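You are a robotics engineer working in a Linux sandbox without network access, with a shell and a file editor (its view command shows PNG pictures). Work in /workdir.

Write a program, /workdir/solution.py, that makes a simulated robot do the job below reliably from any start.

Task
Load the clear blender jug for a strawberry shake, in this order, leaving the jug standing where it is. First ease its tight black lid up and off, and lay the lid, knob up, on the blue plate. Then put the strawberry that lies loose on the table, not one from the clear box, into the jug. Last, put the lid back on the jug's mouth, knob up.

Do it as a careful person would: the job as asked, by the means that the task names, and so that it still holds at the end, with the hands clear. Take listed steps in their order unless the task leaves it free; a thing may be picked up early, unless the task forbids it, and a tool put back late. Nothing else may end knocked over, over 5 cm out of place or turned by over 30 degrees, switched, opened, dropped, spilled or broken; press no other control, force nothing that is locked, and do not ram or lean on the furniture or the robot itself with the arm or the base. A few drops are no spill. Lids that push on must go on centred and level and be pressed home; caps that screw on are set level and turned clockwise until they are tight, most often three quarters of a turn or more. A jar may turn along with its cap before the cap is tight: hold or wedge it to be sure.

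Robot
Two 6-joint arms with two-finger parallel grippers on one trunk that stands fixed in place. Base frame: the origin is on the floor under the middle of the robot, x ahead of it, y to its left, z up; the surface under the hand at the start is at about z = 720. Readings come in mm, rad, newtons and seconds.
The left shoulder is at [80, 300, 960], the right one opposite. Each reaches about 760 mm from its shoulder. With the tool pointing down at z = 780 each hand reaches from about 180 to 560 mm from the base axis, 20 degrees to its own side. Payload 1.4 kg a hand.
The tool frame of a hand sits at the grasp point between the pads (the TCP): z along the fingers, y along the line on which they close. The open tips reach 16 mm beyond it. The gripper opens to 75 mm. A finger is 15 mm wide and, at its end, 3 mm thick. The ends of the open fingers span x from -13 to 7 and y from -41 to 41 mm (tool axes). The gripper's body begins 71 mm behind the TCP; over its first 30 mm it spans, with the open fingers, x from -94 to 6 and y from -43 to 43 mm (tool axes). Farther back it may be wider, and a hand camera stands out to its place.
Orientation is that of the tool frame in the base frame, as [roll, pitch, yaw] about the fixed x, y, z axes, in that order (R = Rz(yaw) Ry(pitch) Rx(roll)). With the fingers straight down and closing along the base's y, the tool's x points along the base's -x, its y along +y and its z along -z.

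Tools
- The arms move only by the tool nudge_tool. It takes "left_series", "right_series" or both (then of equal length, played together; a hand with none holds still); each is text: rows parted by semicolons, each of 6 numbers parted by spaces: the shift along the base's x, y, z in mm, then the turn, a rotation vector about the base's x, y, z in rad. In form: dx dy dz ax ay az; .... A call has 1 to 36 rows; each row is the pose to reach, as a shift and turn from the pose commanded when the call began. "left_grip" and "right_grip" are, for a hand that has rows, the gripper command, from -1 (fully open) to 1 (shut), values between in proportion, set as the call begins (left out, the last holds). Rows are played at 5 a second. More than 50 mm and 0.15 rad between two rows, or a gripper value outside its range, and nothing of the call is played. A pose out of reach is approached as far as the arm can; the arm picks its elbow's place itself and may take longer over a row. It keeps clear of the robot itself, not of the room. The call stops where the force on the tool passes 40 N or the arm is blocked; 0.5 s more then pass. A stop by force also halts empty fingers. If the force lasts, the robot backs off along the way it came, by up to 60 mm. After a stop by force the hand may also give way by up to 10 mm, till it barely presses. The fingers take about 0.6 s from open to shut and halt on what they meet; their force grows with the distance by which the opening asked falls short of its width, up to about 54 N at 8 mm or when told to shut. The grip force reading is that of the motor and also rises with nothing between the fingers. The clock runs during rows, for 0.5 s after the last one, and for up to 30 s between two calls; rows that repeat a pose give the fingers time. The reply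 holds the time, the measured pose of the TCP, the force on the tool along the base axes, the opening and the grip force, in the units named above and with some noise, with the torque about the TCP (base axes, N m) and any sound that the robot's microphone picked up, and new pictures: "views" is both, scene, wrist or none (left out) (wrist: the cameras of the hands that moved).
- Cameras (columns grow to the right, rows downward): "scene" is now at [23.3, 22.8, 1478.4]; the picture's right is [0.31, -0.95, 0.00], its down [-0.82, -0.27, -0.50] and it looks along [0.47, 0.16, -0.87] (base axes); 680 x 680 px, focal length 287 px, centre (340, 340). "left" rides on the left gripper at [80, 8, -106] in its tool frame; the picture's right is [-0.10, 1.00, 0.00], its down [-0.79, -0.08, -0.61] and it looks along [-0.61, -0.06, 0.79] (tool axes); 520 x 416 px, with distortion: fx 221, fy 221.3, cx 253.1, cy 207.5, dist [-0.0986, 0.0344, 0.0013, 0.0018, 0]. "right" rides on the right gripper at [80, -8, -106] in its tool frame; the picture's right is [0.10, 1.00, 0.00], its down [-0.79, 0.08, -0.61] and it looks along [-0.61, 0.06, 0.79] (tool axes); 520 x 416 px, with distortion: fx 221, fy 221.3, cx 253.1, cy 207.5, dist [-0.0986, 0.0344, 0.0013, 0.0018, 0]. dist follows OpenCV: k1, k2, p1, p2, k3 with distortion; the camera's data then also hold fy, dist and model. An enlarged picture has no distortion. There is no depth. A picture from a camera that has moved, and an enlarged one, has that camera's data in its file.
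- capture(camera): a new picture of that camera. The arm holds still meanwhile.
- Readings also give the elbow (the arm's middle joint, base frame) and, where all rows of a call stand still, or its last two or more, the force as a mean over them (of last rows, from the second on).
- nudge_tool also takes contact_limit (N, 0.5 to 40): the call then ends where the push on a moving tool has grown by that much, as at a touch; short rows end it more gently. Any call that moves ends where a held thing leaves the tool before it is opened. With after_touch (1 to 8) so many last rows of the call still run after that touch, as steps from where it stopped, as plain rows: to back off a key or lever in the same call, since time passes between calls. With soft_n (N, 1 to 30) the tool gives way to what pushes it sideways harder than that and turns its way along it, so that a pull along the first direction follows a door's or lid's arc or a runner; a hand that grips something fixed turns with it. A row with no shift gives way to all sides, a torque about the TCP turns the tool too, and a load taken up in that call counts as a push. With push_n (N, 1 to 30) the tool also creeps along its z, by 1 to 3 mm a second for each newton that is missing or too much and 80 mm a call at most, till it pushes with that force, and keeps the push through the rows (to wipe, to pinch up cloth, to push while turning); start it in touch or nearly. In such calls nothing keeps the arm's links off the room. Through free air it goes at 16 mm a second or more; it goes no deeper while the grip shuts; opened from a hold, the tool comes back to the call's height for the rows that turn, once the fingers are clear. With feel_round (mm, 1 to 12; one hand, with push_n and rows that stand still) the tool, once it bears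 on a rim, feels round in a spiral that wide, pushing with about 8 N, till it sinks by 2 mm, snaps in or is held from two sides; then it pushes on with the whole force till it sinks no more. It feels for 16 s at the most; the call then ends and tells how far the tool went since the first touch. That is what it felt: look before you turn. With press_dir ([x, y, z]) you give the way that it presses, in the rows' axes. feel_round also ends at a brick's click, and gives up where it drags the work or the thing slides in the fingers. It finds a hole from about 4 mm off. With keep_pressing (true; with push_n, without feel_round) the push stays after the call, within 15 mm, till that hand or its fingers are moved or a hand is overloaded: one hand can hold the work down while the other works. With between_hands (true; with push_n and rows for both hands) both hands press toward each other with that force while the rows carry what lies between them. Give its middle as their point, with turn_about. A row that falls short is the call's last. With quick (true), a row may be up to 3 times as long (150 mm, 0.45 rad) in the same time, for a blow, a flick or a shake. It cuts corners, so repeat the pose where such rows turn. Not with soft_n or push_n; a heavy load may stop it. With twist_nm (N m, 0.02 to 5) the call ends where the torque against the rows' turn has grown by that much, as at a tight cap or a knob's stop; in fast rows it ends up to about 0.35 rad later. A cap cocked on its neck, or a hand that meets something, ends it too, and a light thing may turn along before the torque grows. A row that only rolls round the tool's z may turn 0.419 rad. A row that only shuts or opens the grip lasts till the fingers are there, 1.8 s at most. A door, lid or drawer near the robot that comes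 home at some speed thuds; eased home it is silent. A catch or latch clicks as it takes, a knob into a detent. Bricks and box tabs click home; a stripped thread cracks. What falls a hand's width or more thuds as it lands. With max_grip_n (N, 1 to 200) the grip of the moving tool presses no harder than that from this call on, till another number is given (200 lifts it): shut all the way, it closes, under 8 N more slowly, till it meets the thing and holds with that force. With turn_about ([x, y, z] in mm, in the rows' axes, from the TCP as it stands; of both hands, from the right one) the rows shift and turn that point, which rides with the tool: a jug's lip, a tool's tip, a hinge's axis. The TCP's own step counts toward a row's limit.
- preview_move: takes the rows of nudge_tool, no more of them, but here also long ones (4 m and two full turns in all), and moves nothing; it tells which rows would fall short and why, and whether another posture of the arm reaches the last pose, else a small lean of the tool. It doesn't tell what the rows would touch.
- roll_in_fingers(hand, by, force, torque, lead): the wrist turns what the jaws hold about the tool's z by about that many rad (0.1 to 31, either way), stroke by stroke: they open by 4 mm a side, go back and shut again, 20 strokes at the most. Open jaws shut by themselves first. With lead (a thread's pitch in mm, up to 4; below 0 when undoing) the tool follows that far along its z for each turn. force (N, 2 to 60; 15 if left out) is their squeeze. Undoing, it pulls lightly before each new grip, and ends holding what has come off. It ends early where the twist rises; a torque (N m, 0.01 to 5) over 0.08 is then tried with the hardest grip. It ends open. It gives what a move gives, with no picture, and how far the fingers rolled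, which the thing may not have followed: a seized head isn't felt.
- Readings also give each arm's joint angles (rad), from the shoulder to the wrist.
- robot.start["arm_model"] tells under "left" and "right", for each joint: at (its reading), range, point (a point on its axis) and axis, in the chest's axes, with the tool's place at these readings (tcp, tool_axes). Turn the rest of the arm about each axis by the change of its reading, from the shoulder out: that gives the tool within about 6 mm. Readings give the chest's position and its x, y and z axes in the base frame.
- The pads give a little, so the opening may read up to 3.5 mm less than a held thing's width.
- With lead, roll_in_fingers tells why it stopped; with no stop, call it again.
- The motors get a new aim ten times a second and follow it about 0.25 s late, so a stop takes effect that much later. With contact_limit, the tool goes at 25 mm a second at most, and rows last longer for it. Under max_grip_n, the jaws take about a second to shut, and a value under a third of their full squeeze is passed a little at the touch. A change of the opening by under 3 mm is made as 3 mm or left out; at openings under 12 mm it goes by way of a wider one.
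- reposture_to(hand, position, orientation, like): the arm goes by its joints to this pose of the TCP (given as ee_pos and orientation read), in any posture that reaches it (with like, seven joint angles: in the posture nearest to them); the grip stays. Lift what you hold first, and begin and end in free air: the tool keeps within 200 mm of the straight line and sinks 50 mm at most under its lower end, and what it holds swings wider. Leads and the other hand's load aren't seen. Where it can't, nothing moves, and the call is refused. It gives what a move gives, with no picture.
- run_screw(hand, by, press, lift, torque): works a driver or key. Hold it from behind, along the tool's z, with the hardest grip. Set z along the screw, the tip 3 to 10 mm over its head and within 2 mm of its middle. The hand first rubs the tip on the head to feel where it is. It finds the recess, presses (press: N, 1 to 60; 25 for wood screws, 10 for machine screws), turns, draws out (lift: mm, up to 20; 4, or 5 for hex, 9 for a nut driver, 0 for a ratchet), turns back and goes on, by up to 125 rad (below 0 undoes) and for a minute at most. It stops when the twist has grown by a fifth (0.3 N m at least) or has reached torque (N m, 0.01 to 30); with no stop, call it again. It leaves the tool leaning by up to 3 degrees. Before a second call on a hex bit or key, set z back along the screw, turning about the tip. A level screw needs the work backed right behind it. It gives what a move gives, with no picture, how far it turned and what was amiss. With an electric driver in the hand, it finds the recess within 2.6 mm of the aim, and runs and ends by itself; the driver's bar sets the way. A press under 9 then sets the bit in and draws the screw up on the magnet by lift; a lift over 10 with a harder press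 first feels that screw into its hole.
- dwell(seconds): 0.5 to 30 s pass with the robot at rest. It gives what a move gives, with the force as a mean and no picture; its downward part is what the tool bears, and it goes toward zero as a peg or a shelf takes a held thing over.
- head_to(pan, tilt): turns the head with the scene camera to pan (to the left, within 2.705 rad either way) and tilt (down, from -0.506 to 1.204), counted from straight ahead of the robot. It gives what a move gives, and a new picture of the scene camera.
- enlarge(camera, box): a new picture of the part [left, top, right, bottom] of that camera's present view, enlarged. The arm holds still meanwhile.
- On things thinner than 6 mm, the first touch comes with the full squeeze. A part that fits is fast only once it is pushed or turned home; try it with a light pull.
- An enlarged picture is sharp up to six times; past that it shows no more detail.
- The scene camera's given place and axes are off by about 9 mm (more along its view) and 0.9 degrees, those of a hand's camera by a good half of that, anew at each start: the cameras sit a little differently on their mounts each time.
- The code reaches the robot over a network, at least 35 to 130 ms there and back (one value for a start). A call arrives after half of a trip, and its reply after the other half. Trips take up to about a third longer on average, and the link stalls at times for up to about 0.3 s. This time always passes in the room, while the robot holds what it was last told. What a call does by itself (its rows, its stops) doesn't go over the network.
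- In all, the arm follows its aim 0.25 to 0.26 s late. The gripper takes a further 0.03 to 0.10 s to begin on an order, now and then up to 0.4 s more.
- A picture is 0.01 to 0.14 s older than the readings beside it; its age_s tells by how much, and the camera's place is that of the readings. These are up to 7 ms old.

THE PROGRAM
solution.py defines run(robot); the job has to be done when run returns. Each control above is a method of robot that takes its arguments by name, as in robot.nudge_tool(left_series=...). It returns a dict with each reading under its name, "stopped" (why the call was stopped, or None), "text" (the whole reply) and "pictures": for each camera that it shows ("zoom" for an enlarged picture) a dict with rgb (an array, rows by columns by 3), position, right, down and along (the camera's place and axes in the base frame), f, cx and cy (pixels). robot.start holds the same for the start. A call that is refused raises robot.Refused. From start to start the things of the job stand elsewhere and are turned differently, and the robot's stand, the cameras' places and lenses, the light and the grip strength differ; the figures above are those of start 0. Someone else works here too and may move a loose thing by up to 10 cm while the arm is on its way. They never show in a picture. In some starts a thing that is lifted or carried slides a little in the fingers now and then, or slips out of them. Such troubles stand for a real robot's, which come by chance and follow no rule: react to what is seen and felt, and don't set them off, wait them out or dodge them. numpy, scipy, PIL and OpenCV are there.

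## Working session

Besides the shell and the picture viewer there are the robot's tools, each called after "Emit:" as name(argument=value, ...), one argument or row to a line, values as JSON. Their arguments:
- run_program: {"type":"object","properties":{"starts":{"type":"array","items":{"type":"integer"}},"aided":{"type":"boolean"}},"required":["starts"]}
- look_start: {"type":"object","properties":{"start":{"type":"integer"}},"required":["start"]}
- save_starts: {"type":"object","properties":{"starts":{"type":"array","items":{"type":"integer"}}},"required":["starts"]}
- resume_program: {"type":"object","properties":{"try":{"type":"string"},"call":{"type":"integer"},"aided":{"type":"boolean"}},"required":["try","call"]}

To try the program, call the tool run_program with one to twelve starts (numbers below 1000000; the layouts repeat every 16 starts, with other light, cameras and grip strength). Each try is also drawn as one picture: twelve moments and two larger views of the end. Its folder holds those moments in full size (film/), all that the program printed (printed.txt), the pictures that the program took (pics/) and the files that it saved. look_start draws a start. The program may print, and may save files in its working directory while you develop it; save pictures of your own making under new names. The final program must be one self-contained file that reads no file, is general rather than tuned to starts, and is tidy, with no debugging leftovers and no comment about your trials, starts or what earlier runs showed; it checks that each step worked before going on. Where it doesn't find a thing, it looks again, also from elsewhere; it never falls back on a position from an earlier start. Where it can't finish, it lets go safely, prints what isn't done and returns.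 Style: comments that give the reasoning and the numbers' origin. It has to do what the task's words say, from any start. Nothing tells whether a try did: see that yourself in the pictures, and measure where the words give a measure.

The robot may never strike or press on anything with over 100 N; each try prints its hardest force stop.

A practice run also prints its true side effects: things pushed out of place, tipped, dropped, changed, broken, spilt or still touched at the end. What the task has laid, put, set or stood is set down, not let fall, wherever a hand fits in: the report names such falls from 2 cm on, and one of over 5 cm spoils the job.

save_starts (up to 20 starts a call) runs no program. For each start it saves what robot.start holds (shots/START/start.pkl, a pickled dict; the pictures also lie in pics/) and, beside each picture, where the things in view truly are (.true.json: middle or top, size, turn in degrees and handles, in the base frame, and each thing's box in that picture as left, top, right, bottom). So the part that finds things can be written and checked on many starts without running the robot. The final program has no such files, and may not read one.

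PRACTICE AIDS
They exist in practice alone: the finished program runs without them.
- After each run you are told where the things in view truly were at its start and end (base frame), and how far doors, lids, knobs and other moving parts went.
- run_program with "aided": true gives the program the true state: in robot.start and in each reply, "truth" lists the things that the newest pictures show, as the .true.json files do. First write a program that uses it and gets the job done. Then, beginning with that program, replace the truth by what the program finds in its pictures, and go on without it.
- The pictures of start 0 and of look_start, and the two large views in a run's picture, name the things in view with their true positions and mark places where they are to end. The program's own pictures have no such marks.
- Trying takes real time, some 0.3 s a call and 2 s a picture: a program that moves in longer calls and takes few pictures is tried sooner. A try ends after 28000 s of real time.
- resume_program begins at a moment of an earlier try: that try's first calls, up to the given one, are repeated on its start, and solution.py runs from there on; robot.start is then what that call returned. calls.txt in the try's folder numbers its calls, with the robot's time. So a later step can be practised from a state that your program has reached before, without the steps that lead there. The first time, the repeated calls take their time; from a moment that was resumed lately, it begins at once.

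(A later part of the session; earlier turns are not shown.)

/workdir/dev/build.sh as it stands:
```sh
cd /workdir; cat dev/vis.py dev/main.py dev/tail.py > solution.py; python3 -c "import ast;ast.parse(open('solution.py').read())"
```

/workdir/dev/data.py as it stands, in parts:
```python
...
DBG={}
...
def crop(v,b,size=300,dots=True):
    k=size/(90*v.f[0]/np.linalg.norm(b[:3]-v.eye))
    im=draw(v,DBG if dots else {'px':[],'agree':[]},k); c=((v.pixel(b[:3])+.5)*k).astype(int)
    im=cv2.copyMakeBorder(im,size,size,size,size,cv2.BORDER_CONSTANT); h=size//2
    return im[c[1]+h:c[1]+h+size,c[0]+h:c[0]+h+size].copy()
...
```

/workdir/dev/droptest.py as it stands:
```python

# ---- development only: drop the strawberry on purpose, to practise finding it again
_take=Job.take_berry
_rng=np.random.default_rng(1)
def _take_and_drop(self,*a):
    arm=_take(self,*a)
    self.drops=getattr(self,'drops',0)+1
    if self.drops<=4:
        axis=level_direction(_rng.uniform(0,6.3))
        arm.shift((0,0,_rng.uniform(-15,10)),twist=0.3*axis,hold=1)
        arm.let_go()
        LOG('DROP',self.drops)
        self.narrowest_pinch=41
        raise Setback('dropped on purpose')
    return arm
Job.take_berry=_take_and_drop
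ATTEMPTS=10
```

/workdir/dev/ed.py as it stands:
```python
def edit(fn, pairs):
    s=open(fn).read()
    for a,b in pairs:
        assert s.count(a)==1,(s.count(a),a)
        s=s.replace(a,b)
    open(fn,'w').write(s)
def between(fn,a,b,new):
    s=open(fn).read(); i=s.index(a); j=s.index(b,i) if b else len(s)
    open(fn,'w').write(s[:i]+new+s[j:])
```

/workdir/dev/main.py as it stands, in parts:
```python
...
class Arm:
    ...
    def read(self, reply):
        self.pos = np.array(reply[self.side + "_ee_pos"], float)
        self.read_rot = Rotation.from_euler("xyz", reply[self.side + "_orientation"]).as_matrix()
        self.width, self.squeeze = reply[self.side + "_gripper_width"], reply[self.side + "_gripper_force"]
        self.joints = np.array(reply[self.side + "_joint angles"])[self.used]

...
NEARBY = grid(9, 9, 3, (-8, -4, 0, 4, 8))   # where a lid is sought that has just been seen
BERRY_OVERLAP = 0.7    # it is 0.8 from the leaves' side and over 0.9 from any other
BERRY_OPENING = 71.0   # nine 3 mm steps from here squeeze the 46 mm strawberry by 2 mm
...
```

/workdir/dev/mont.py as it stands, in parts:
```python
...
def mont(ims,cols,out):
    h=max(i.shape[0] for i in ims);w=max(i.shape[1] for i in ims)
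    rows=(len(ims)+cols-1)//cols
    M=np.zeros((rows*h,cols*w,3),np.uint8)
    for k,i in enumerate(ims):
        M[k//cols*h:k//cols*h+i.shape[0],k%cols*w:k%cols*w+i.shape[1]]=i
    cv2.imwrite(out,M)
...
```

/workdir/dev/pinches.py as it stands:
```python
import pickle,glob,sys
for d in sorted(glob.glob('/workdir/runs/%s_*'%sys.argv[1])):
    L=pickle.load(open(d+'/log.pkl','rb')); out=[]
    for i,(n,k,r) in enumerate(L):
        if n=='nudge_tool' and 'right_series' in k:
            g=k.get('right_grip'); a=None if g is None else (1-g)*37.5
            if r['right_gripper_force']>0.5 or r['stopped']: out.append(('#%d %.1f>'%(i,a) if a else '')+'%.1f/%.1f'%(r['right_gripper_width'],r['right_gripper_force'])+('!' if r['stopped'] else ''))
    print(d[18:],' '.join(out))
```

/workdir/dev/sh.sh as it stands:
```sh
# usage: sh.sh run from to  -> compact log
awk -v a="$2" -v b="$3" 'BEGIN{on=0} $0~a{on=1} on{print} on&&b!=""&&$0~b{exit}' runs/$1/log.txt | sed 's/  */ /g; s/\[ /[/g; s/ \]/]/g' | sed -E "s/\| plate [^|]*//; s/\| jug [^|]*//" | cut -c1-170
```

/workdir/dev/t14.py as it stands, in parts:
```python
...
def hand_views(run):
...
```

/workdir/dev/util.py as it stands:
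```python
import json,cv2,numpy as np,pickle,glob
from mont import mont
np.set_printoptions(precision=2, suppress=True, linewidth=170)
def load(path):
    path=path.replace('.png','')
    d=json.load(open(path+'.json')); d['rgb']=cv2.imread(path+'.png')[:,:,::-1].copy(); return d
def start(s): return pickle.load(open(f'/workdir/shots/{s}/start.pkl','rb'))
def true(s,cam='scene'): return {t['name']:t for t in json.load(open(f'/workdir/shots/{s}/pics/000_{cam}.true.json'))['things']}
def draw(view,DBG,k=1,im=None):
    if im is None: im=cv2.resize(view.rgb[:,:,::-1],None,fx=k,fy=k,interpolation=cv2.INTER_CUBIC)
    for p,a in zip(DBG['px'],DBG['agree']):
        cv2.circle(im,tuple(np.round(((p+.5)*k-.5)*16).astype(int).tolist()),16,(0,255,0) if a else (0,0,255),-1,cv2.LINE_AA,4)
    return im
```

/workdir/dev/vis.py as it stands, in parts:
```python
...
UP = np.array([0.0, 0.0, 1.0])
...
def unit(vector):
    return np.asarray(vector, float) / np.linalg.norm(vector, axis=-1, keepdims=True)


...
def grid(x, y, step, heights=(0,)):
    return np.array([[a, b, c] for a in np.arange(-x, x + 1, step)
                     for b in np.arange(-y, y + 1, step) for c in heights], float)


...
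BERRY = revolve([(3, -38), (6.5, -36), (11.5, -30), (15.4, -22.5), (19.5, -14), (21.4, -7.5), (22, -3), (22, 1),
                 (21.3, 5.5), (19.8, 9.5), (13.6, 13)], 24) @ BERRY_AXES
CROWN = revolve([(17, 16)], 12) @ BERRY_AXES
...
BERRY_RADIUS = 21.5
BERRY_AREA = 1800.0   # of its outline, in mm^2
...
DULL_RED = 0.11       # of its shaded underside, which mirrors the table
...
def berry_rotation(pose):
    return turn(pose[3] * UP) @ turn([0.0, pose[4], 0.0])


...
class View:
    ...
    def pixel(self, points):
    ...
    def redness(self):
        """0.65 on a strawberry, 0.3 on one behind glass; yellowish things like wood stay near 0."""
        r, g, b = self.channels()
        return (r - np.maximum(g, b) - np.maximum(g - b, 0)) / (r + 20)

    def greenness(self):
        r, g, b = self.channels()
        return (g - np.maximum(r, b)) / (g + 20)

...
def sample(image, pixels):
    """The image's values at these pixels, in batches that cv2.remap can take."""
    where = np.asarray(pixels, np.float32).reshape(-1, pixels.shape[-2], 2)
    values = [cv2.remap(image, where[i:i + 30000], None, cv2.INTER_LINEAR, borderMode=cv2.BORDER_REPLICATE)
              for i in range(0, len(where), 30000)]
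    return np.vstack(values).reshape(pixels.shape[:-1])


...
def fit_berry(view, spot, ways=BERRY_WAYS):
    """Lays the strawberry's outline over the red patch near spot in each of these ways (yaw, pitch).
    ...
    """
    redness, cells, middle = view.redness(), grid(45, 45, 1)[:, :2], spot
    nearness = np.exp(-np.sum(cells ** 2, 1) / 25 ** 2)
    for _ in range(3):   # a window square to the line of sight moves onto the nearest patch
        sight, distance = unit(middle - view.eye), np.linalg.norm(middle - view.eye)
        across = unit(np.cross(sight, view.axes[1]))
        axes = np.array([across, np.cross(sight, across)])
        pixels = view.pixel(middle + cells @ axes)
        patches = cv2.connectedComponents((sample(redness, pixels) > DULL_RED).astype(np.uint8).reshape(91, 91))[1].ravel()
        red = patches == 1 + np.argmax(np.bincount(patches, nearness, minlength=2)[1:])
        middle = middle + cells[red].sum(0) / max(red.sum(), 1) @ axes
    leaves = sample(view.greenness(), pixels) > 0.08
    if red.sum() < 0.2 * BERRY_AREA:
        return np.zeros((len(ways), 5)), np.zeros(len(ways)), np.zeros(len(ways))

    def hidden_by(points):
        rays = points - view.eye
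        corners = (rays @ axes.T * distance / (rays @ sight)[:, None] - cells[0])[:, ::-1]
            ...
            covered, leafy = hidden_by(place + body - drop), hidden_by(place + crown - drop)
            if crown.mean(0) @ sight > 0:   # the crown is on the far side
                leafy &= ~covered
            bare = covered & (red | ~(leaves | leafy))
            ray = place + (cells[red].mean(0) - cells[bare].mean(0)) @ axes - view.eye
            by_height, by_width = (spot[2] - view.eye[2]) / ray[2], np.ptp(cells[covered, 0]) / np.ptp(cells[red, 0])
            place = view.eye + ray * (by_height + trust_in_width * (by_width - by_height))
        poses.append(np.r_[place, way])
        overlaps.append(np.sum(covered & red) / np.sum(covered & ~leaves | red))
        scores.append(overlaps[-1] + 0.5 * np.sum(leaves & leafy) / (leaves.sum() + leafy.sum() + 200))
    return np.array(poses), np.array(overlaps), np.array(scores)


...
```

```bash
cd /workdir; cat > dev/b.sh <<'EOF'
# usage: b.sh run -> one line per berry attempt
sh dev/sh.sh $1 "^handle" "" | grep "^find berry\|^see berry\|^miss\|^SET\|^DROP\|^plan\|^feel\|^release" | sed 's/see berry //; s/np.float64//g; s/find berry \[[^]]*\]/HEAD/; s/plan right/P/; s/ \[[-0-9. ]*\]$//' | tr '\n' ';' | sed 's/;SETBACK \([^;]*\);/ => \1\n/g'; echo
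EOF
for s in 46 50 41 43 49; do echo "== $s"; sh dev/b.sh 050_start$s | grep "has moved" | head -2 | cut -c1-520; done; python3 dev/pinches.py 050 | cut -c1-420
```

```text
== 46
HEAD [501.1 -349. 741.3] [216. -37.2] 0.92;P [0.2 0.1 -1.] -0.13;[504.1 -345.2 740.4] [210. -37.2] 0.80 planned [511.6 -361.3 740.4] [216. -37.2] behind 0.00;[500.6 -347.4 740.4] [210. -37.2] 0.76;miss [9.5 -0.8 47.3] across -7.27;[500.1 -348.8 739.] [210. -37.2] 0.71;miss [0.6 2.5 22.3] across 1.18;[499.2 -350.3 739.8] [210. -37.2] 0.63 => the strawberry has moved
HEAD [500.9 -348.1 741.5] [210. -37.2] 0.93;P [0.2 0.1 -1.] 0.00;[504.9 -345.1 740.4] [210. -37.2] 0.81 planned [511.5 -360.4 740.4] [210. -37.2] behind 0.00;[501. -347.5 740.3] [210. -37.2] 0.77;miss [6.6 2.1 46.6] across -1.50;[499.6 -348.9 740.3] [210. -37.2] 0.69 => the strawberry has moved
== 50
HEAD [544.3 -180.5 741.5] [102. -37.2] 0.88;P [0. 0. -1.] 0.00;[550.1 -177.3 745.2] [102. -37.2] 0.78 planned [548.5 -181.1 744.5] [102. -37.2] behind 0.00;[550.6 -178.9 744.5] [102. -37.2] 0.76;miss [1. 2. 48.6] across 1.44;[551.7 -179.9 744.2] [102. -37.2] 0.72;miss [0.6 1.8 21.4] across 0.94;[551.5 -180.3 744.5] [102. -37.2] 0.69 => the strawberry has moved
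HEAD [543.6 -181.1 741.9] [108. -37.2] 0.89;P [0. 0. -1.] -0.00;[549.2 -178.3 744.5] [108. -37.2] 0.78 planned [547.9 -181.7 744.5] [108. -37.2] behind 0.01;[549. -179.1 745.3] [108. -37.2] 0.77;miss [-0.1 -0.2 46.1] across -0.16;[550.2 -179.8 744.2] [108. -37.2] 0.75;miss [1.7 1.2 23.1] across 2.04;[550.9 -181. 743.4] [108. -37.2] 0.69 => the strawberry has moved
== 41
HEAD [460.4 -276.9 741.5] [198. -37.2] 0.89;P [0. 0. -1.] -0.00;[456.2 -280.8 744.5] [192. -37.2] 0.83 planned [459.9 -277.3 744.5] [198. -37.2] behind 0.00;[456.1 -282.6 743.5] [192. -37.2] 0.80;miss [4.8 5. 50.1] across 3.23;[456.5 -282.3 741.9] [192. -37.2] 0.75;miss [-1. -0.2 20.5] across 0.16;[456. -281.8 743.1] [192. -37.2] 0.69 => the strawberry has moved
HEAD [460.5 -276.2 741.5] [192. -37.2] 0.90;P [0. 0. -1.] -0.00;[455.9 -280.5 744.5] [192. -37.2] 0.83 planned [460. -276.6 744.5] [192. -37.2] behind 0.00;[456.2 -282.2 743.4] [192. -37.2] 0.80;miss [3.1 2.9 48.4] across 2.22;[455.1 -282.3 743.1] [192. -37.2] 0.75;miss [1.6 1.1 20.] across 0.79;[454.7 -282.2 743.3] [192. -37.2] 0.69 => the strawberry has moved
== 43
HEAD [547.1 -221.9 741.3] [210. -37.2] 0.90;P [0.3 0.2 -0.9] -0.00;[561. -231.1 743.5] [204. -37.2] 0.73 planned [562.9 -232.4 742.5] [210. -37.2] behind 0.01;[560.1 -231.2 743.5] [204. -37.2] 0.70;miss [5.7 0.5 47.7] across -2.38;[559.2 -232.3 743.] [204. -37.2] 0.65 => the strawberry has moved
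HEAD [547.1 -221.9 741.3] [210. -37.2] 0.90;P [0.3 0.2 -0.9] -0.00;[560.8 -231.2 743.5] [204. -37.2] 0.73 planned [562.9 -232.4 742.5] [210. -37.2] behind 0.01;[560.5 -230.8 742.9] [204. -37.2] 0.70 => the strawberry has moved
== 49
HEAD [570.5 -184.6 741.9] [282. -37.2] 0.95;P [0.1 0.2 -1.] -0.62;[565.1 -173.3 739.9] [282. -37.2] 0.82 planned [576. -178.2 740.8] [282. -37.2] behind 0.01;[565.9 -174.6 738.6] [282. -37.2] 0.76;miss [3.6 -1.2 49.4] across -10.09;[568.1 -176.6 736.5] [282. -37.2] 0.69 => the strawberry has moved
HEAD [570.5 -184.7 741.9] [282. -37.2] 0.95;P [0.1 0.2 -1.] -0.62;[564.9 -172.5 740.1] [282. -37.2] 0.82 planned [576. -178.2 740.8] [282. -37.2] behind 0.01;[565.8 -174.8 738.6] [282. -37.2] 0.77;miss [2.3 -0.6 48.4] across -8.87;[567.8 -176.4 736.5] [282. -37.2] 0.70 => the strawberry has moved
start41 #85 44.5>44.3/1.8 44.3/1.5 44.3/2.2 #155 43.5>43.1/0.8 #160 42.6>42.5/1.8! 42.5/2.1 42.5/2.2
start43 #89 44.4>44.2/0.7 44.4/1.3 44.4/1.3
start44 #85 44.5>44.4/1.8 44.4/1.5 44.4/2.0 #128 47.7>47.3/0.6 #131 44.8>44.4/1.4 #135 46.8>46.4/0.7 #138 43.9>43.8/1.6 43.8/1.8 43.8/2.2 #169 44.2>43.8/1.0 #174 43.3>43.2/2.2 43.2/1.3 43.2/1.7 #205 44.5>44.1/0.8 #210 43.6>43.2/1.0 43.2/1.2 43.2/1.5 #245 44.5>44.1/0.6 #250 43.6>43.2/0.6 #255 42.7>42.6/1.6 42.6/1.9 42.6/1.9 42.6/2.0 42.6/1.4 42.6/2.6 42.6/2.5 42.6/2.0 42.6/1.9
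start46 #87 44.4>44.1/1.7 44.3/0.8
start49 #92 44.5>44.3/2.0 44.3/1.2 44.3/1.3 #140 42.6>42.2/0.8 #145 41.8>41.8/1.4! 41.8/2.0 41.8/1.4 #180 44.2>43.8/1.0 #185 43.3>43.2/2.5! 43.2/1.9 43.2/1.4
start50 #90 44.4>44.2/1.3 44.2/1.2 44.2/1.4 #121 44.4>44.2/1.0 #126 43.7>43.5/2.0 43.2/0.9 43.2/0.8
```

```bash
cd /workdir/dev; cat > t16.py <<'EOF'
from t14 import hand_views
from data import *
ims=[]
for s in (46,50,41,43,49):
    V=[x for x in hand_views('../runs/050_start%d'%s)]
    lo=[x for x in V if False]
    t=open('../runs/050_start%d/log.txt'%s).read().split('\n'); calls=[]
    for k,l in enumerate(t):
        if 'has moved' in l: calls.append(int(re.search(r'#(\d+)',t[k-2]).group(1)))
    for i,view,pos,rot,table,b,m,tr in V:
        if i==calls[0]:
            R=berry_rotation(b); body=BERRY@R.T; drop=(body[:,2].min()+BERRY_RADIUS)*UP
            px=view.pixel(b[:3]+body-drop); DBG['px']=np.vstack([px[cv2.convexHull(px.astype(np.float32),returnPoints=False).ravel()],view.pixel(b[:3]+CROWN@R.T-drop)]); DBG['agree']=np.arange(len(DBG['px']))<len(DBG['px'])-12
            a=crop(view,b,280); red,gr=view.redness()>DULL_RED,view.greenness()>0.08; view.rgb=view.rgb.copy(); view.rgb[red]=(255,0,255); view.rgb[gr]=(0,160,0)
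            ims.append(np.vstack([a,crop(view,b,280)]))
mont(ims,5,'/tmp/m.png')
EOF
python3 t16.py
```

```text
(no output)
```

View /tmp/m.png

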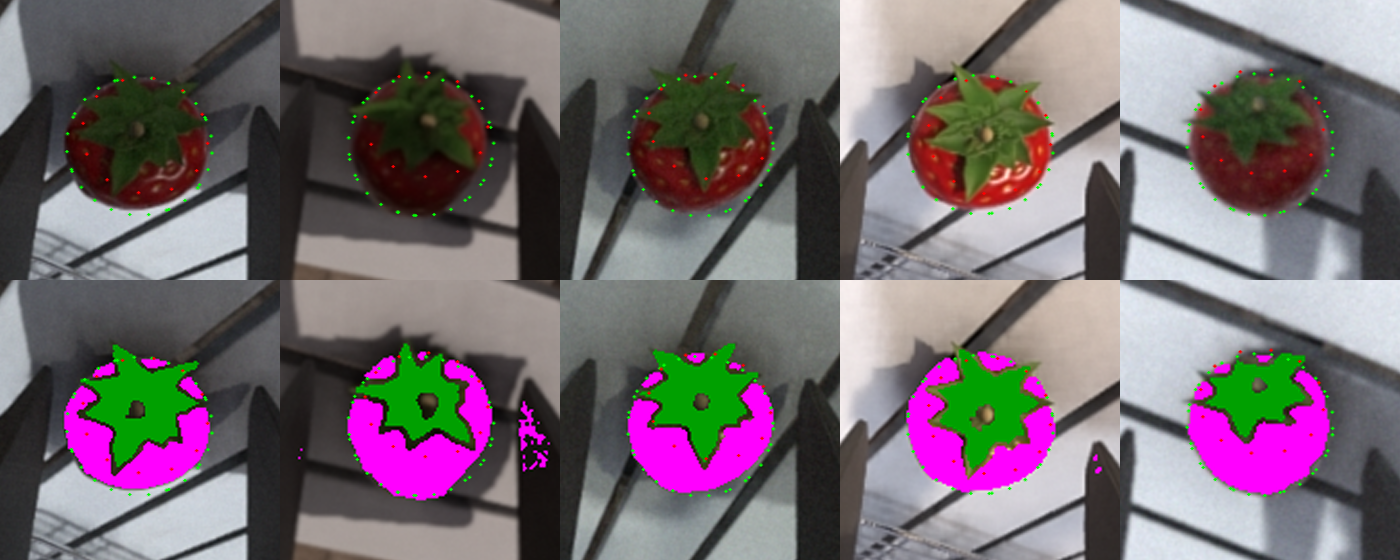

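```bash
cd /workdir; python3 - <<'EOF'
import sys; sys.path.insert(0,'dev')
from ed import *
edit('dev/vis.py',[('''        patches = cv2.connectedComponents((sample(redness, pixels) > DULL_RED).astype(np.uint8).reshape(91, 91))[1].ravel()
''','''        shade = sample(redness, pixels)
        cast = max(0, np.median(shade[nearness < 0.05]))   # warm light reddens the table, too
        patches = cv2.connectedComponents((shade > cast + DULL_RED).astype(np.uint8).reshape(91, 91))[1].ravel()
'''),
('''        overlaps.append(np.sum(covered & red) / np.sum(covered & ~leaves | red))
        scores.append(overlaps[-1] + 0.5 * np.sum(leaves & leafy) / (leaves.sum() + leafy.sum() + 200))
''','''        overlaps.append(np.sum(bare & red) / np.sum(bare | red))
        scores.append(np.sum(bare & red) / np.sum(covered & ~leaves | red)
                      + 0.5 * np.sum(leaves & leafy) / (leaves.sum() + leafy.sum() + 200))
''')])
edit('dev/main.py',[("BERRY_OVERLAP = 0.7    # it is 0.8 from the leaves' side and over 0.9 from any other","BERRY_OVERLAP = 0.65   # it is 0.8 or more for a strawberry in plain view")])
EOF
cd dev; python3 t15.py 2>&1 | grep -o ")0\.[0-9]*" | tr -d ')' | sort | head -8 | tr '\n' ' '; cd ..; sh dev/build.sh; cat dev/droptest.py >> solution.py
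```

```text
0.84 0.85 0.88 0.90 0.90 0.90 0.90 0.90 
```

Emit:
run_program(
  starts=[46,50,41,43,49,47,51,55],
  aided=true,
)

```text
start 46: the program ran to its end; ended at 387 s after 367 calls; force stops 0; side effects: none; picture: runs/051_start46/film.png
truly, at the start (base frame, mm): blender lid middle [482.0, -12.0, 932.0], turned -93.0 degrees; side plate middle [481.0, 291.0, 730.0], turned 121.0 degrees; strawberry middle [503.0, -352.0, 742.0], turned -127.0 degrees; blender jug middle [481.0, -37.0, 823.0], turned -93.0 degrees; dough ball middle [755.0, 182.0, 753.0]; pastry board middle [750.0, 180.0, 728.0], turned -88.0 degrees; glass measuring jug middle [665.0, 643.0, 779.0], turned -33.0 degrees
truly, at the end (base frame, mm): blender lid middle [482.0, -13.0, 932.0], turned -91.0 degrees; side plate middle [481.0, 291.0, 730.0], turned 121.0 degrees; strawberry middle [502.0, -1.0, 767.0], turned -155.0 degrees; blender jug middle [481.0, -37.0, 823.0], turned -93.0 degrees
Setback: the right fingers found no proper hold
Setback: dropped on purpose
Setback: dropped on purpose
Setback: dropped on purpose
Setback: the strawberry has moved
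Setback: dropped on purpose
Done: the strawberry is in the jug and the lid is back on.

start 50: the program ran to its end; ended at 360 s after 314 calls; force stops 0; side effects: none; picture: runs/051_start50/film.png
truly, at the start (base frame, mm): blender lid middle [630.0, 50.0, 932.0], turned -90.0 degrees; side plate middle [529.0, 426.0, 730.0], turned 124.0 degrees; strawberry middle [520.0, -188.0, 742.0], turned 99.0 degrees; blender jug middle [630.0, 25.0, 823.0], turned -90.0 degrees; dough ball middle [805.0, 282.0, 753.0]; pastry board middle [800.0, 280.0, 728.0], turned -88.0 degrees
truly, at the end (base frame, mm): blender lid middle [628.0, 48.0, 932.0], turned -89.0 degrees; side plate middle [529.0, 426.0, 730.0], turned 124.0 degrees; strawberry middle [656.0, 61.0, 772.0], turned -153.0 degrees; blender jug middle [630.0, 25.0, 823.0], turned -90.0 degrees
Setback: dropped on purpose
Setback: dropped on purpose
Setback: dropped on purpose
Setback: dropped on purpose
Done: the strawberry is in the jug and the lid is back on.

start 41: the program ran to its end; ended at 277 s after 257 calls; force stops 0; side effects: none; picture: runs/051_start41/film.png
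truly, at the start (base frame, mm): blender lid middle [487.0, -119.0, 932.0], turned -174.0 degrees; side plate middle [491.0, 169.0, 730.0], turned -157.0 degrees; strawberry middle [462.0, -290.0, 742.0], turned -171.0 degrees; blender jug middle [462.0, -122.0, 823.0], turned -174.0 degrees; dough ball middle [755.0, 182.0, 753.0]; pastry board middle [750.0, 180.0, 728.0], turned -88.0 degrees; glass measuring jug middle [665.0, 643.0, 779.0], turned -33.0 degrees
truly, at the end (base frame, mm): blender lid middle [491.0, 169.0, 746.0], turned -147.0 degrees; side plate middle [491.0, 169.0, 730.0], turned -157.0 degrees; strawberry middle [460.0, -260.0, 738.0], turned -167.0 degrees; blender jug middle [462.0, -122.0, 823.0], turned -174.0 degrees
Setback: dropped on purpose
Setback: dropped on purpose
Setback: the strawberry has moved
Setback: the strawberry has moved
Setback: the strawberry has moved
Setback: the strawberry has moved
Setback: the strawberry has moved
Setback: the strawberry has moved
Setback: the strawberry has moved
Setback: the strawberry has moved
Not done: putting the strawberry into the jug; putting the lid back on

start 43: the program ran to its end; ended at 475 s after 413 calls; force stops 0; side effects: none; picture: runs/051_start43/film.png
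truly, at the start (base frame, mm): blender lid middle [522.0, -53.0, 932.0], turned -167.0 degrees; side plate middle [482.0, 311.0, 730.0], turned -180.0 degrees; strawberry middle [559.0, -233.0, 742.0], turned -154.0 degrees; blender jug middle [498.0, -59.0, 823.0], turned -167.0 degrees; dough ball middle [805.0, 232.0, 753.0]; pastry board middle [800.0, 230.0, 728.0], turned -88.0 degrees
truly, at the end (base frame, mm): blender lid middle [520.0, -54.0, 932.0], turned -167.0 degrees; side plate middle [482.0, 311.0, 730.0], turned -180.0 degrees; strawberry middle [544.0, -75.0, 762.0], turned -150.0 degrees; blender jug middle [498.0, -59.0, 823.0], turned -167.0 degrees
Setback: dropped on purpose
Setback: the strawberry has moved
Setback: the strawberry has moved
Setback: the strawberry has moved
Setback: dropped on purpose
Setback: dropped on purpose
Setback: dropped on purpose
Setback: the right fingers found no proper hold
Setback: the strawberry has moved
Done: the strawberry is in the jug and the lid is back on.

start 49: the program ran to its end; ended at 357 s after 329 calls; force stops 0; side effects: none; picture: runs/051_start49/film.png
truly, at the start (base frame, mm): blender lid middle [518.0, 47.0, 932.0], turned 112.0 degrees; side plate middle [487.0, 416.0, 730.0], turned 113.0 degrees; strawberry middle [615.0, -133.0, 742.0], turned 8.0 degrees; blender jug middle [509.0, 70.0, 823.0], turned 112.0 degrees; dough ball middle [805.0, 282.0, 753.0]; pastry board middle [800.0, 280.0, 728.0], turned -88.0 degrees
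truly, at the end (base frame, mm): blender lid middle [518.0, 47.0, 932.0], turned 110.0 degrees; side plate middle [487.0, 416.0, 730.0], turned 112.0 degrees; strawberry middle [517.0, 19.0, 760.0], turned 2.0 degrees; blender jug middle [509.0, 70.0, 823.0], turned 112.0 degrees
Setback: dropped on purpose
Setback: dropped on purpose
Setback: it slipped out of the right hand
Setback: the right arm was stopped: stopped in row 8 (right hand): the arm was blocked; the commanded pose is now the measured one
Setback: dropped on purpose
Done: the strawberry is in the jug and the lid is back on.

start 47: the program ran to its end; ended at 302 s after 286 calls; force stops 0; side effects: none; picture: runs/051_start47/film.png
truly, at the start (base frame, mm): blender lid middle [496.0, 5.0, 932.0], turned -120.0 degrees; side plate middle [479.0, 232.0, 730.0], turned 10.0 degrees; strawberry middle [531.0, -216.0, 742.0], turned 169.0 degrees; blender jug middle [483.0, -17.0, 823.0], turned -120.0 degrees; dough ball middle [755.0, 232.0, 753.0]; pastry board middle [750.0, 230.0, 728.0], turned -88.0 degrees
truly, at the end (base frame, mm): blender lid middle [497.0, 3.0, 932.0], turned -118.0 degrees; side plate middle [479.0, 232.0, 730.0], turned 10.0 degrees; strawberry middle [519.0, 10.0, 770.0], turned 51.0 degrees; blender jug middle [484.0, -17.0, 823.0], turned -120.0 degrees
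Setback: dropped on purpose
Setback: dropped on purpose
Setback: dropped on purpose
Setback: dropped on purpose
Done: the strawberry is in the jug and the lid is back on.

start 51: the program ran to its end; ended at 324 s after 283 calls; force stops 0; side effects: none; picture: runs/051_start51/film.png
truly, at the start (base frame, mm): blender lid middle [489.0, -50.0, 932.0], turned -171.0 degrees; side plate middle [401.0, 171.0, 730.0], turned -92.0 degrees; strawberry middle [544.0, -235.0, 742.0], turned 26.0 degrees; blender jug middle [464.0, -54.0, 823.0], turned -171.0 degrees; dough ball middle [755.0, 182.0, 753.0]; pastry board middle [750.0, 180.0, 728.0], turned -88.0 degrees
truly, at the end (base frame, mm): blender lid middle [486.0, -51.0, 932.0], turned -173.0 degrees; side plate middle [401.0, 171.0, 730.0], turned -92.0 degrees; strawberry middle [502.0, -31.0, 767.0], turned 55.0 degrees; blender jug middle [464.0, -54.0, 823.0], turned -171.0 degrees
Setback: dropped on purpose
Setback: dropped on purpose
Setback: dropped on purpose
Setback: dropped on purpose
Done: the strawberry is in the jug and the lid is back on.

start 55: the program ran to its end; ended at 314 s after 298 calls; force stops 0; side effects: none; picture: runs/051_start55/film.png
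truly, at the start (base frame, mm): blender lid middle [476.0, 27.0, 932.0], turned -2.0 degrees; side plate middle [463.0, 307.0, 730.0], turned -32.0 degrees; strawberry middle [380.0, -167.0, 742.0], turned -34.0 degrees; blender jug middle [501.0, 26.0, 823.0], turned -2.0 degrees; dough ball middle [755.0, 232.0, 753.0]; pastry board middle [750.0, 230.0, 728.0], turned -88.0 degrees
truly, at the end (base frame, mm): blender lid middle [477.0, 28.0, 932.0], turned -1.0 degrees; side plate middle [463.0, 307.0, 730.0], turned -32.0 degrees; strawberry middle [488.0, 49.0, 770.0], turned 44.0 degrees; blender jug middle [501.0, 26.0, 823.0], turned -2.0 degrees
Setback: dropped on purpose
Setback: dropped on purpose
Setback: dropped on purpose
Setback: dropped on purpose
Done: the strawberry is in the jug and the lid is back on.
```

```bash
cd /workdir; for s in 46 41 43 49; do echo "== $s"; sh dev/b.sh 051_start$s | grep -v "on purpose" | head -4 | cut -c1-760; done; sh dev/sh.sh 051_start49 "SETBACK it slipped" "^handle" | cut -c1-150; grep -h "^head lid" runs/051_*/log.txt | sed 's/  */ /g'
```

```text
== 46
HEAD [492.7 -361.5 741.5] [234. 0.] 0.95;P [0. 0. -1.] -0.00;[496. -358.2 746.1] [228. 0.] 0.97 planned [503.2 -373.7 744.5] [234. 0.] behind 0.00;[493.4 -358.4 744.5] [228. 0.] 0.97;miss [7.9 -2.3 50.1] across -7.77;[492. -361.6 744.2] [228. 0.] 0.94;miss [1.2 3.1 19.1] across 0.86;[492.3 -364.4 743.5] [228. 0.] 0.95;miss [-3.2 4.3 -2.2] across 5.15;[491.9 -365.6 743.1] [228. 0.] 0.96;miss [0.3 4.5 -3.2] across 2.38;[491.5 -366.3 744.] [228. 0.] 0.95;miss [0.3 0.5 -4.3] across 0.05;[491.1 -366.4 744.4] [228. 0.] 0.94;miss [-2.8 0.1 -4.7] across 2.30;[491.7 -365.9 744.4] [228. 0.] 0.94;miss [-3. -0.6 -0.9] across 2.04;feel 42.90 [0.5, 0.5, 0.5];feel 42.20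 [1.0, 0.8, 0.9] => the right fingers found no proper hold
HEAD [507.9 -322.6 741.1] [204. -37.2] 0.93;P [0.2 0.1 -1.] 0.13;[513.8 -321. 739.] [204. -37.2] 0.91 planned [518.3 -334.8 740.1] [204. -37.2] behind 0.00;[510.9 -320.4 737.6] [204. -37.2] 0.91;miss [7.9 -2.2 49.4] across -4.16;[510.3 -321.8 736.6] [204. -37.2] 0.86;miss [0.6 2.4 20.7] across 2.36;[508.8 -323.2 737.5] [204. -37.2] 0.83;miss [1.8 3.2 -0.4] across 2.13;[509.4 -323.7 736.2] [204. -37.2] 0.83;miss [-1.7 2.2 -1.3] across 2.62;[523.3 -321. 733.] [204. -37.2] 0.74 => the strawberry has moved
HEAD [512.9 -314.3 741.1] [204. -37.2] 0.93;P [0.2 0.1 -1.] 0.13;[519. -312.4 738.1] [198. -37.2] 0.89 planned [523.4 -326.5 740.1] [204. -37.2] behind 0.00;[516.7 -312.5 737.7] [198. -37.2] 0.88;miss [6.7 -1.6 48.3] across -3.14;[516. -312.5 736.1] [198. -37.2] 0.83;miss [2.2 0.1 23.2] across -0.32;[514.7 -313.5 737.8] [198. -37.2] 0.82;miss [0.6 1. -2.3] across 0.67;feel 43.50 [0.6, 0.3, 0.7];feel 42.90 [1.1, 1.6, 1.3];release 20 30.00;release miss;
== 41
HEAD [450.5 -256.3 741.1] [198. -37.2] 0.92;P [0.4 0.3 -0.9] 1.56;[448.1 -260.1 738.8] [204. -37.2] 0.87 planned [450.2 -256.7 742.6] [198. -37.2] behind 0.00;[449.2 -260.1 737.] [204. -37.2] 0.81;miss [-0.7 1.7 50.9] across 7.13;[0. 0. 0.] [0. 0.] 0.00 => the strawberry has moved
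HEAD [450.6 -256.3 741.1] [198. -37.2] 0.93;P [0.4 0.3 -0.9] 1.56;[448.9 -260. 738.] [198. -37.2] 0.86 planned [450.2 -256.7 742.6] [198. -37.2] behind 0.00;[449.3 -260.8 737.3] [198. -37.2] 0.80;miss [-0. 3.1 49.4] across 8.01;[468.1 -256.2 735.3] [198. -37.2] 0.62 => the strawberry has moved
HEAD [450.6 -256.3 741.1] [198. -37.2] 0.93;P [0.4 0.3 -0.9] 1.56;[447. -261. 740.2] [210. -37.2] 0.88 planned [450.3 -256.7 742.6] [198. -37.2] behind 0.00;[448.7 -260.3 737.] [210. -37.2] 0.83;miss [-0.4 1.9 51.1] across 7.19;[0. 0. 0.] [0. 0.] 0.00 => the strawberry has moved
HEAD [450.6 -256.4 741.1] [198. -37.2] 0.93;P [0.4 0.3 -0.9] 1.56;[448.1 -259.9 738.9] [198. -37.2] 0.86 planned [450.2 -256.7 742.6] [198. -37.2] behind 0.00;[450. -260.4 736.7] [198. -37.2] 0.81;miss [-1.3 2.4 49.6] across 7.83;[468.6 -255.4 734.8] [198. -37.2] 0.63 => the strawberry has moved
== 43
HEAD [549. -226.2 740.9] [228. -37.2] 0.96;P [0.2 0.3 -0.9] 0.85;[562.4 -237.3 744.3] [228. -37.2] 0.92 planned [564.5 -236.4 743.2] [228. -37.2] behind 0.00;[562.7 -237.4 741.8] [228. -37.2] 0.90;miss [1.9 2.6 49.9] across 4.18;[564. -239. 741.4] [228. -37.2] 0.79;miss [-2.9 1.9 19.7] across 5.00;[0. 0. 0.] [0. 0.] 0.00 => the strawberry has moved
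HEAD [548.9 -226.2 740.9] [228. -37.2] 0.95;P [0.2 0.3 -0.9] 0.85;[562.6 -237.1 744.2] [228. -37.2] 0.91 planned [564.4 -236.3 743.2] [228. -37.2] behind 0.01;[562.5 -237.4 742.1] [228. -37.2] 0.89;miss [-0.1 0.8 45.8] across 4.18;[563.8 -236.9 741.4] [228. -37.2] 0.84;miss [0.8 0.2 24.9] across 1.49;[567.7 -233.4 739.4] [228. -37.2] 0.72;miss [-3.8 -4.1 0.7] across 0.24;[0. 0. 0.] [0. 0.] 0.00 => the strawberry has moved
HEAD [548.8 -226.1 741.1] [228. -37.2] 0.95;P [0.2 0.3 -0.9] 0.85;[562.3 -237.4 744.2] [228. -37.2] 0.91 planned [564.3 -236.3 743.2] [228. -37.2] behind 0.01;[562.8 -236.9 742.3] [228. -37.2] 0.89;miss [2.6 -0. 49.6] across 1.88;[563.8 -237. 741.4] [228. -37.2] 0.83;miss [-0.2 0.1 22.] across 1.93;[567.2 -233.6 739.7] [228. -37.2] 0.71;miss [-3.6 -3.5 0.6] across 0.47;[0. 0. 0.] [0. 0.] 0.00 => the strawberry has moved
HEAD [528.3 -181.1 740.9] [180. -37.2] 0.89;P [0.3 0.2 -0.9] 1.81;[544.5 -188.8 740.2] [180. -37.2] 0.88 planned [543.8 -191.3 742.5] [180. -37.2] behind 0.00;[542.8 -188.5 740.5] [180. -37.2] 0.86;miss [5.4 1.3 50.7] across 10.61;[551.5 -188.6 738.3] [180. -37.2] 0.74;miss [-8.5 0.4 22.3] across 4.88;[557.7 -188.6 736.9] [180. -37.2] 0.75;miss [-9.7 -0.3 -0.7] across -0.14;[553.6 -189.9 739.1] [180. -37.2] 0.74;miss [1.2 1.5 -2.9] across 0.86 => the right fingers found no proper hold
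== 49
HEAD [621. -135.7 741.3] [18. -37.2] 0.93;P [0.5 0.3 -0.8] -14.45;[620.9 -117.7 728.7] [12. -37.2] 0.92 planned [626.8 -129.2 729.8] [18. -37.2] behind 0.00;[619.9 -120.5 728.8] [12. -37.2] 0.92;miss [2.2 2.1 47.3] across -0.87;[620.7 -119.9 727.4] [12. -37.2] 0.92;miss [-1.7 1.2 21.5] across 1.29;[622. -120.7 727.5] [12. -37.2] 0.92;miss [-2.1 1.5 -0.3] across 2.39;[626.1 -119.2 726.] [12. -37.2] 0.93;miss [-5.1 -0.9 -0.2] across 2.00;[624.1 -120.9 726.6] [12. -37.2] 0.94;miss [1.2 2. -0.2] across 1.04;feel 44.20 [0.4, 0.6, 0.4];feel 43.40 [1.1, 1.9, 1.5];feel 43.00 [0.0, 0.1, 0.0] => it slipped out of the right hand
HEAD [622. -129.3 741.5] [18. -37.2] 0.93;P [0.6 -0. -0.8] 15.69;[622.3 -116.7 728.5] [18. -37.2] 0.95 planned [627.8 -122.8 728.2] [18. -37.2] behind 0.00;[622.8 -116.3 726.6] [18. -37.2] 0.94;miss [1.8 -2.4 53.3] across -4.27;[624.8 -115.5 726.2] [18. -37.2] 0.93;miss [-3.7 0.2 17.3] across -0.28;[629.3 -114.3 726.] [18. -37.2] 0.92;miss [-6.9 -0.8 -1.8] across -0.43;[628.9 -115.9 725.3] [18. -37.2] 0.93;miss [2.6 2.9 0.5] across 2.78;[631.3 -116.1 725.4] [18. -37.2] 0.93;miss [-1.1 1.4 -1.3] across 1.51;feel 42.60 [1.2, 0.4, 0.6];feel 41.90 [0.5, 1.3, 1.5];feel 41.30 [2.0, 2.2, 2.2];release 10 45.00;release miss;
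SETBACK it slipped out of the right hand
left t 186.60 pos [258.8 399.8 1012.1] by [0.3 0.1 0.7] f [1.3 1.9 2.3] w 75.00 0.00 
right t 188.10 pos [623.3 -120.9 819.9] by [3.3 2.5 64.3] f [4.2 0.3 0.2] w 40.20 0.00 
right t 190.70 pos [607.9 -131.8 943.6] by [-3.5 -11.5 154.6] f [-8.3 -2.7 -4.8] w 40.20 0.10 stopped in row 8 (right hand): the arm was blocked; the 
right t 191.70 pos [622.1 -129.7 973.5] by [11.9 -0.6 30.9] f [0.5 0.8 -2.3] w 40.20 0.10 
right t 194.60 pos [266.8 -406.4 1025.7] by [-362.1 -270.3 41.5] f [3.5 -0.5 3.1] w 75.00 0.10 
right t 195.40 pos [258.6 -399.5 1015.7] by [-6.8 6.4 -10.7] f [3.3 -0.6 2.9] w 75.00 0.00 
 #182 enlarge scene | lid [487, 414, 746] t0 y155 | strawberry [625, -118, 736] t54 y26 
foot [0.1 0.1 0.] 0.80 0.76
handle 114.00
head lid [497.3 173.1 796.2] [-0.2 -0.6] 0.44 offset [-11.2 -9. 15.3] was [ -7.2 -10.3 15.3]
head lid [456.7 314. 797. ] [-0.2 -0.9] 0.60 offset [19.6 -8.4 2.3] was [ 14.2 -12.4 2.3]
head lid [472.8 288. 797.6] [ 0. -1.] 0.52 offset [ 2.8 -1.6 12.2] was [ 2.3 -6.6 12.2]
head lid [480.3 238.5 796.1] [-0.1 -1. ] 0.66 offset [ 2.3 -11.7 3.8] was [ 6.8 -15.8 3.8]
head lid [499.4 399.9 794.3] [-0.1 -1. ] 0.55 offset [ 0.1 17.2 -4. ] was [ 2.3 17.5 -4. ]
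head lid [524.6 425. 798.2] [ 0.5 -1.4] 0.54 offset [ 2. -3. 7.7] was [ 0.4 -10.7 7.7]
head lid [385. 175.5 789.8] [-0.2 -0.3] 0.62 offset [11. -1.2 -1.9] was [13.2 2. -1.9]
head lid [472.3 320.3 795.9] [ 0.2 -1. ] 0.49 offset [ -9.9 -10. 4.9] was [-6. -9.1 4.9]
```

```bash
cd /workdir; python3 - <<'EOF'
import sys; sys.path.insert(0,'dev')
from ed import *
between('dev/vis.py','''    redness, cells, middle = view.redness()''','''    def hidden_by''','''    redness, greenness = view.redness(), view.greenness()
    cells, middle = grid(45, 45, 1)[:, :2], spot
    nearness = np.exp(-np.sum(cells ** 2, 1) / 25 ** 2)
    for _ in range(3):   # a window square to the line of sight moves onto the nearest patch
        sight, distance = unit(middle - view.eye), np.linalg.norm(middle - view.eye)
        across = unit(np.cross(sight, view.axes[1]))
        axes = np.array([across, np.cross(sight, across)])
        pixels = view.pixel(middle + cells @ axes)
        shade, leaves = sample(redness, pixels), sample(greenness, pixels) > 0.08
        red = shade > DULL_RED + max(0, np.median(shade[nearness < 0.05]))   # warm light reddens the table, too
        # Seen end on, the leaves cut the red into islands, which have to count as one patch.
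        joined = cv2.dilate((red | leaves).astype(np.uint8).reshape(91, 91), np.ones((5, 5)))
        patches = cv2.connectedComponents(joined)[1].ravel()
        red &= patches == np.argmax(np.bincount(patches, nearness * red))
        middle = middle + cells[red].sum(0) / max(red.sum(), 1) @ axes
    if red.sum() < 0.1 * BERRY_AREA:
        return np.zeros((len(ways), 5)), np.zeros(len(ways)), np.zeros(len(ways))

''')
EOF
cd dev; cat > t16.py <<'EOF'
from t14 import hand_views
from data import *
ims=[]
for s in (46,41,43):
    run='../runs/051_start%d'%s; V=list(hand_views(run))
    t=open(run+'/log.txt').read().split('\n'); calls=[int(re.search(r'#(\d+)',t[k-2]).group(1)) for k,l in enumerate(t) if 'has moved' in l]
    for k,(i,view,pos,rot,table,b0,m,tr) in enumerate(V):
        if i in calls[:2]:
            prev=V[k-1][5]; (b,),(ov,),_=fit_berry(view,np.r_[prev[:2],table+1+21.5],[prev[3:]]); print(s,i,prev,b,ov)
            R=berry_rotation(b); body=BERRY@R.T; drop=(body[:,2].min()+BERRY_RADIUS)*UP
            px=view.pixel(b[:3]+body-drop); DBG['px']=np.vstack([px[cv2.convexHull(px.astype(np.float32),returnPoints=False).ravel()],view.pixel(b[:3]+CROWN@R.T-drop)]); DBG['agree']=np.arange(len(DBG['px']))<len(DBG['px'])-12
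            a=crop(view,b,280); red,gr=view.redness()>DULL_RED,view.greenness()>0.08; view.rgb=view.rgb.copy(); view.rgb[red]=(255,0,255); view.rgb[gr]=(0,160,0)
            ims.append(np.vstack([a,crop(view,b,280)]))
mont(ims,5,'/tmp/m.png')
EOF
python3 t16.py
```

```text
46 231 [ 509.4  -323.7   736.2     3.56   -0.65] [ 509.74 -324.22  735.93    3.56   -0.65] 0.8185993111366245
41 143 [ 449.2  -260.1   737.      3.56   -0.65] [ 450.   -260.41  734.84    3.56   -0.65] 0.7584059775840598
41 158 [ 449.3  -260.8   737.3     3.46   -0.65] [ 448.23 -260.78  736.07    3.46   -0.65] 0.758578431372549
43 105 [ 564.   -239.    741.4     3.98   -0.65] [ 562.09 -240.87  741.73    3.98   -0.65] 0.8139810426540285
43 126 [ 567.7  -233.4   739.4     3.98   -0.65] [ 562.2  -238.84  741.68    3.98   -0.65] 0.8412017167381974
```

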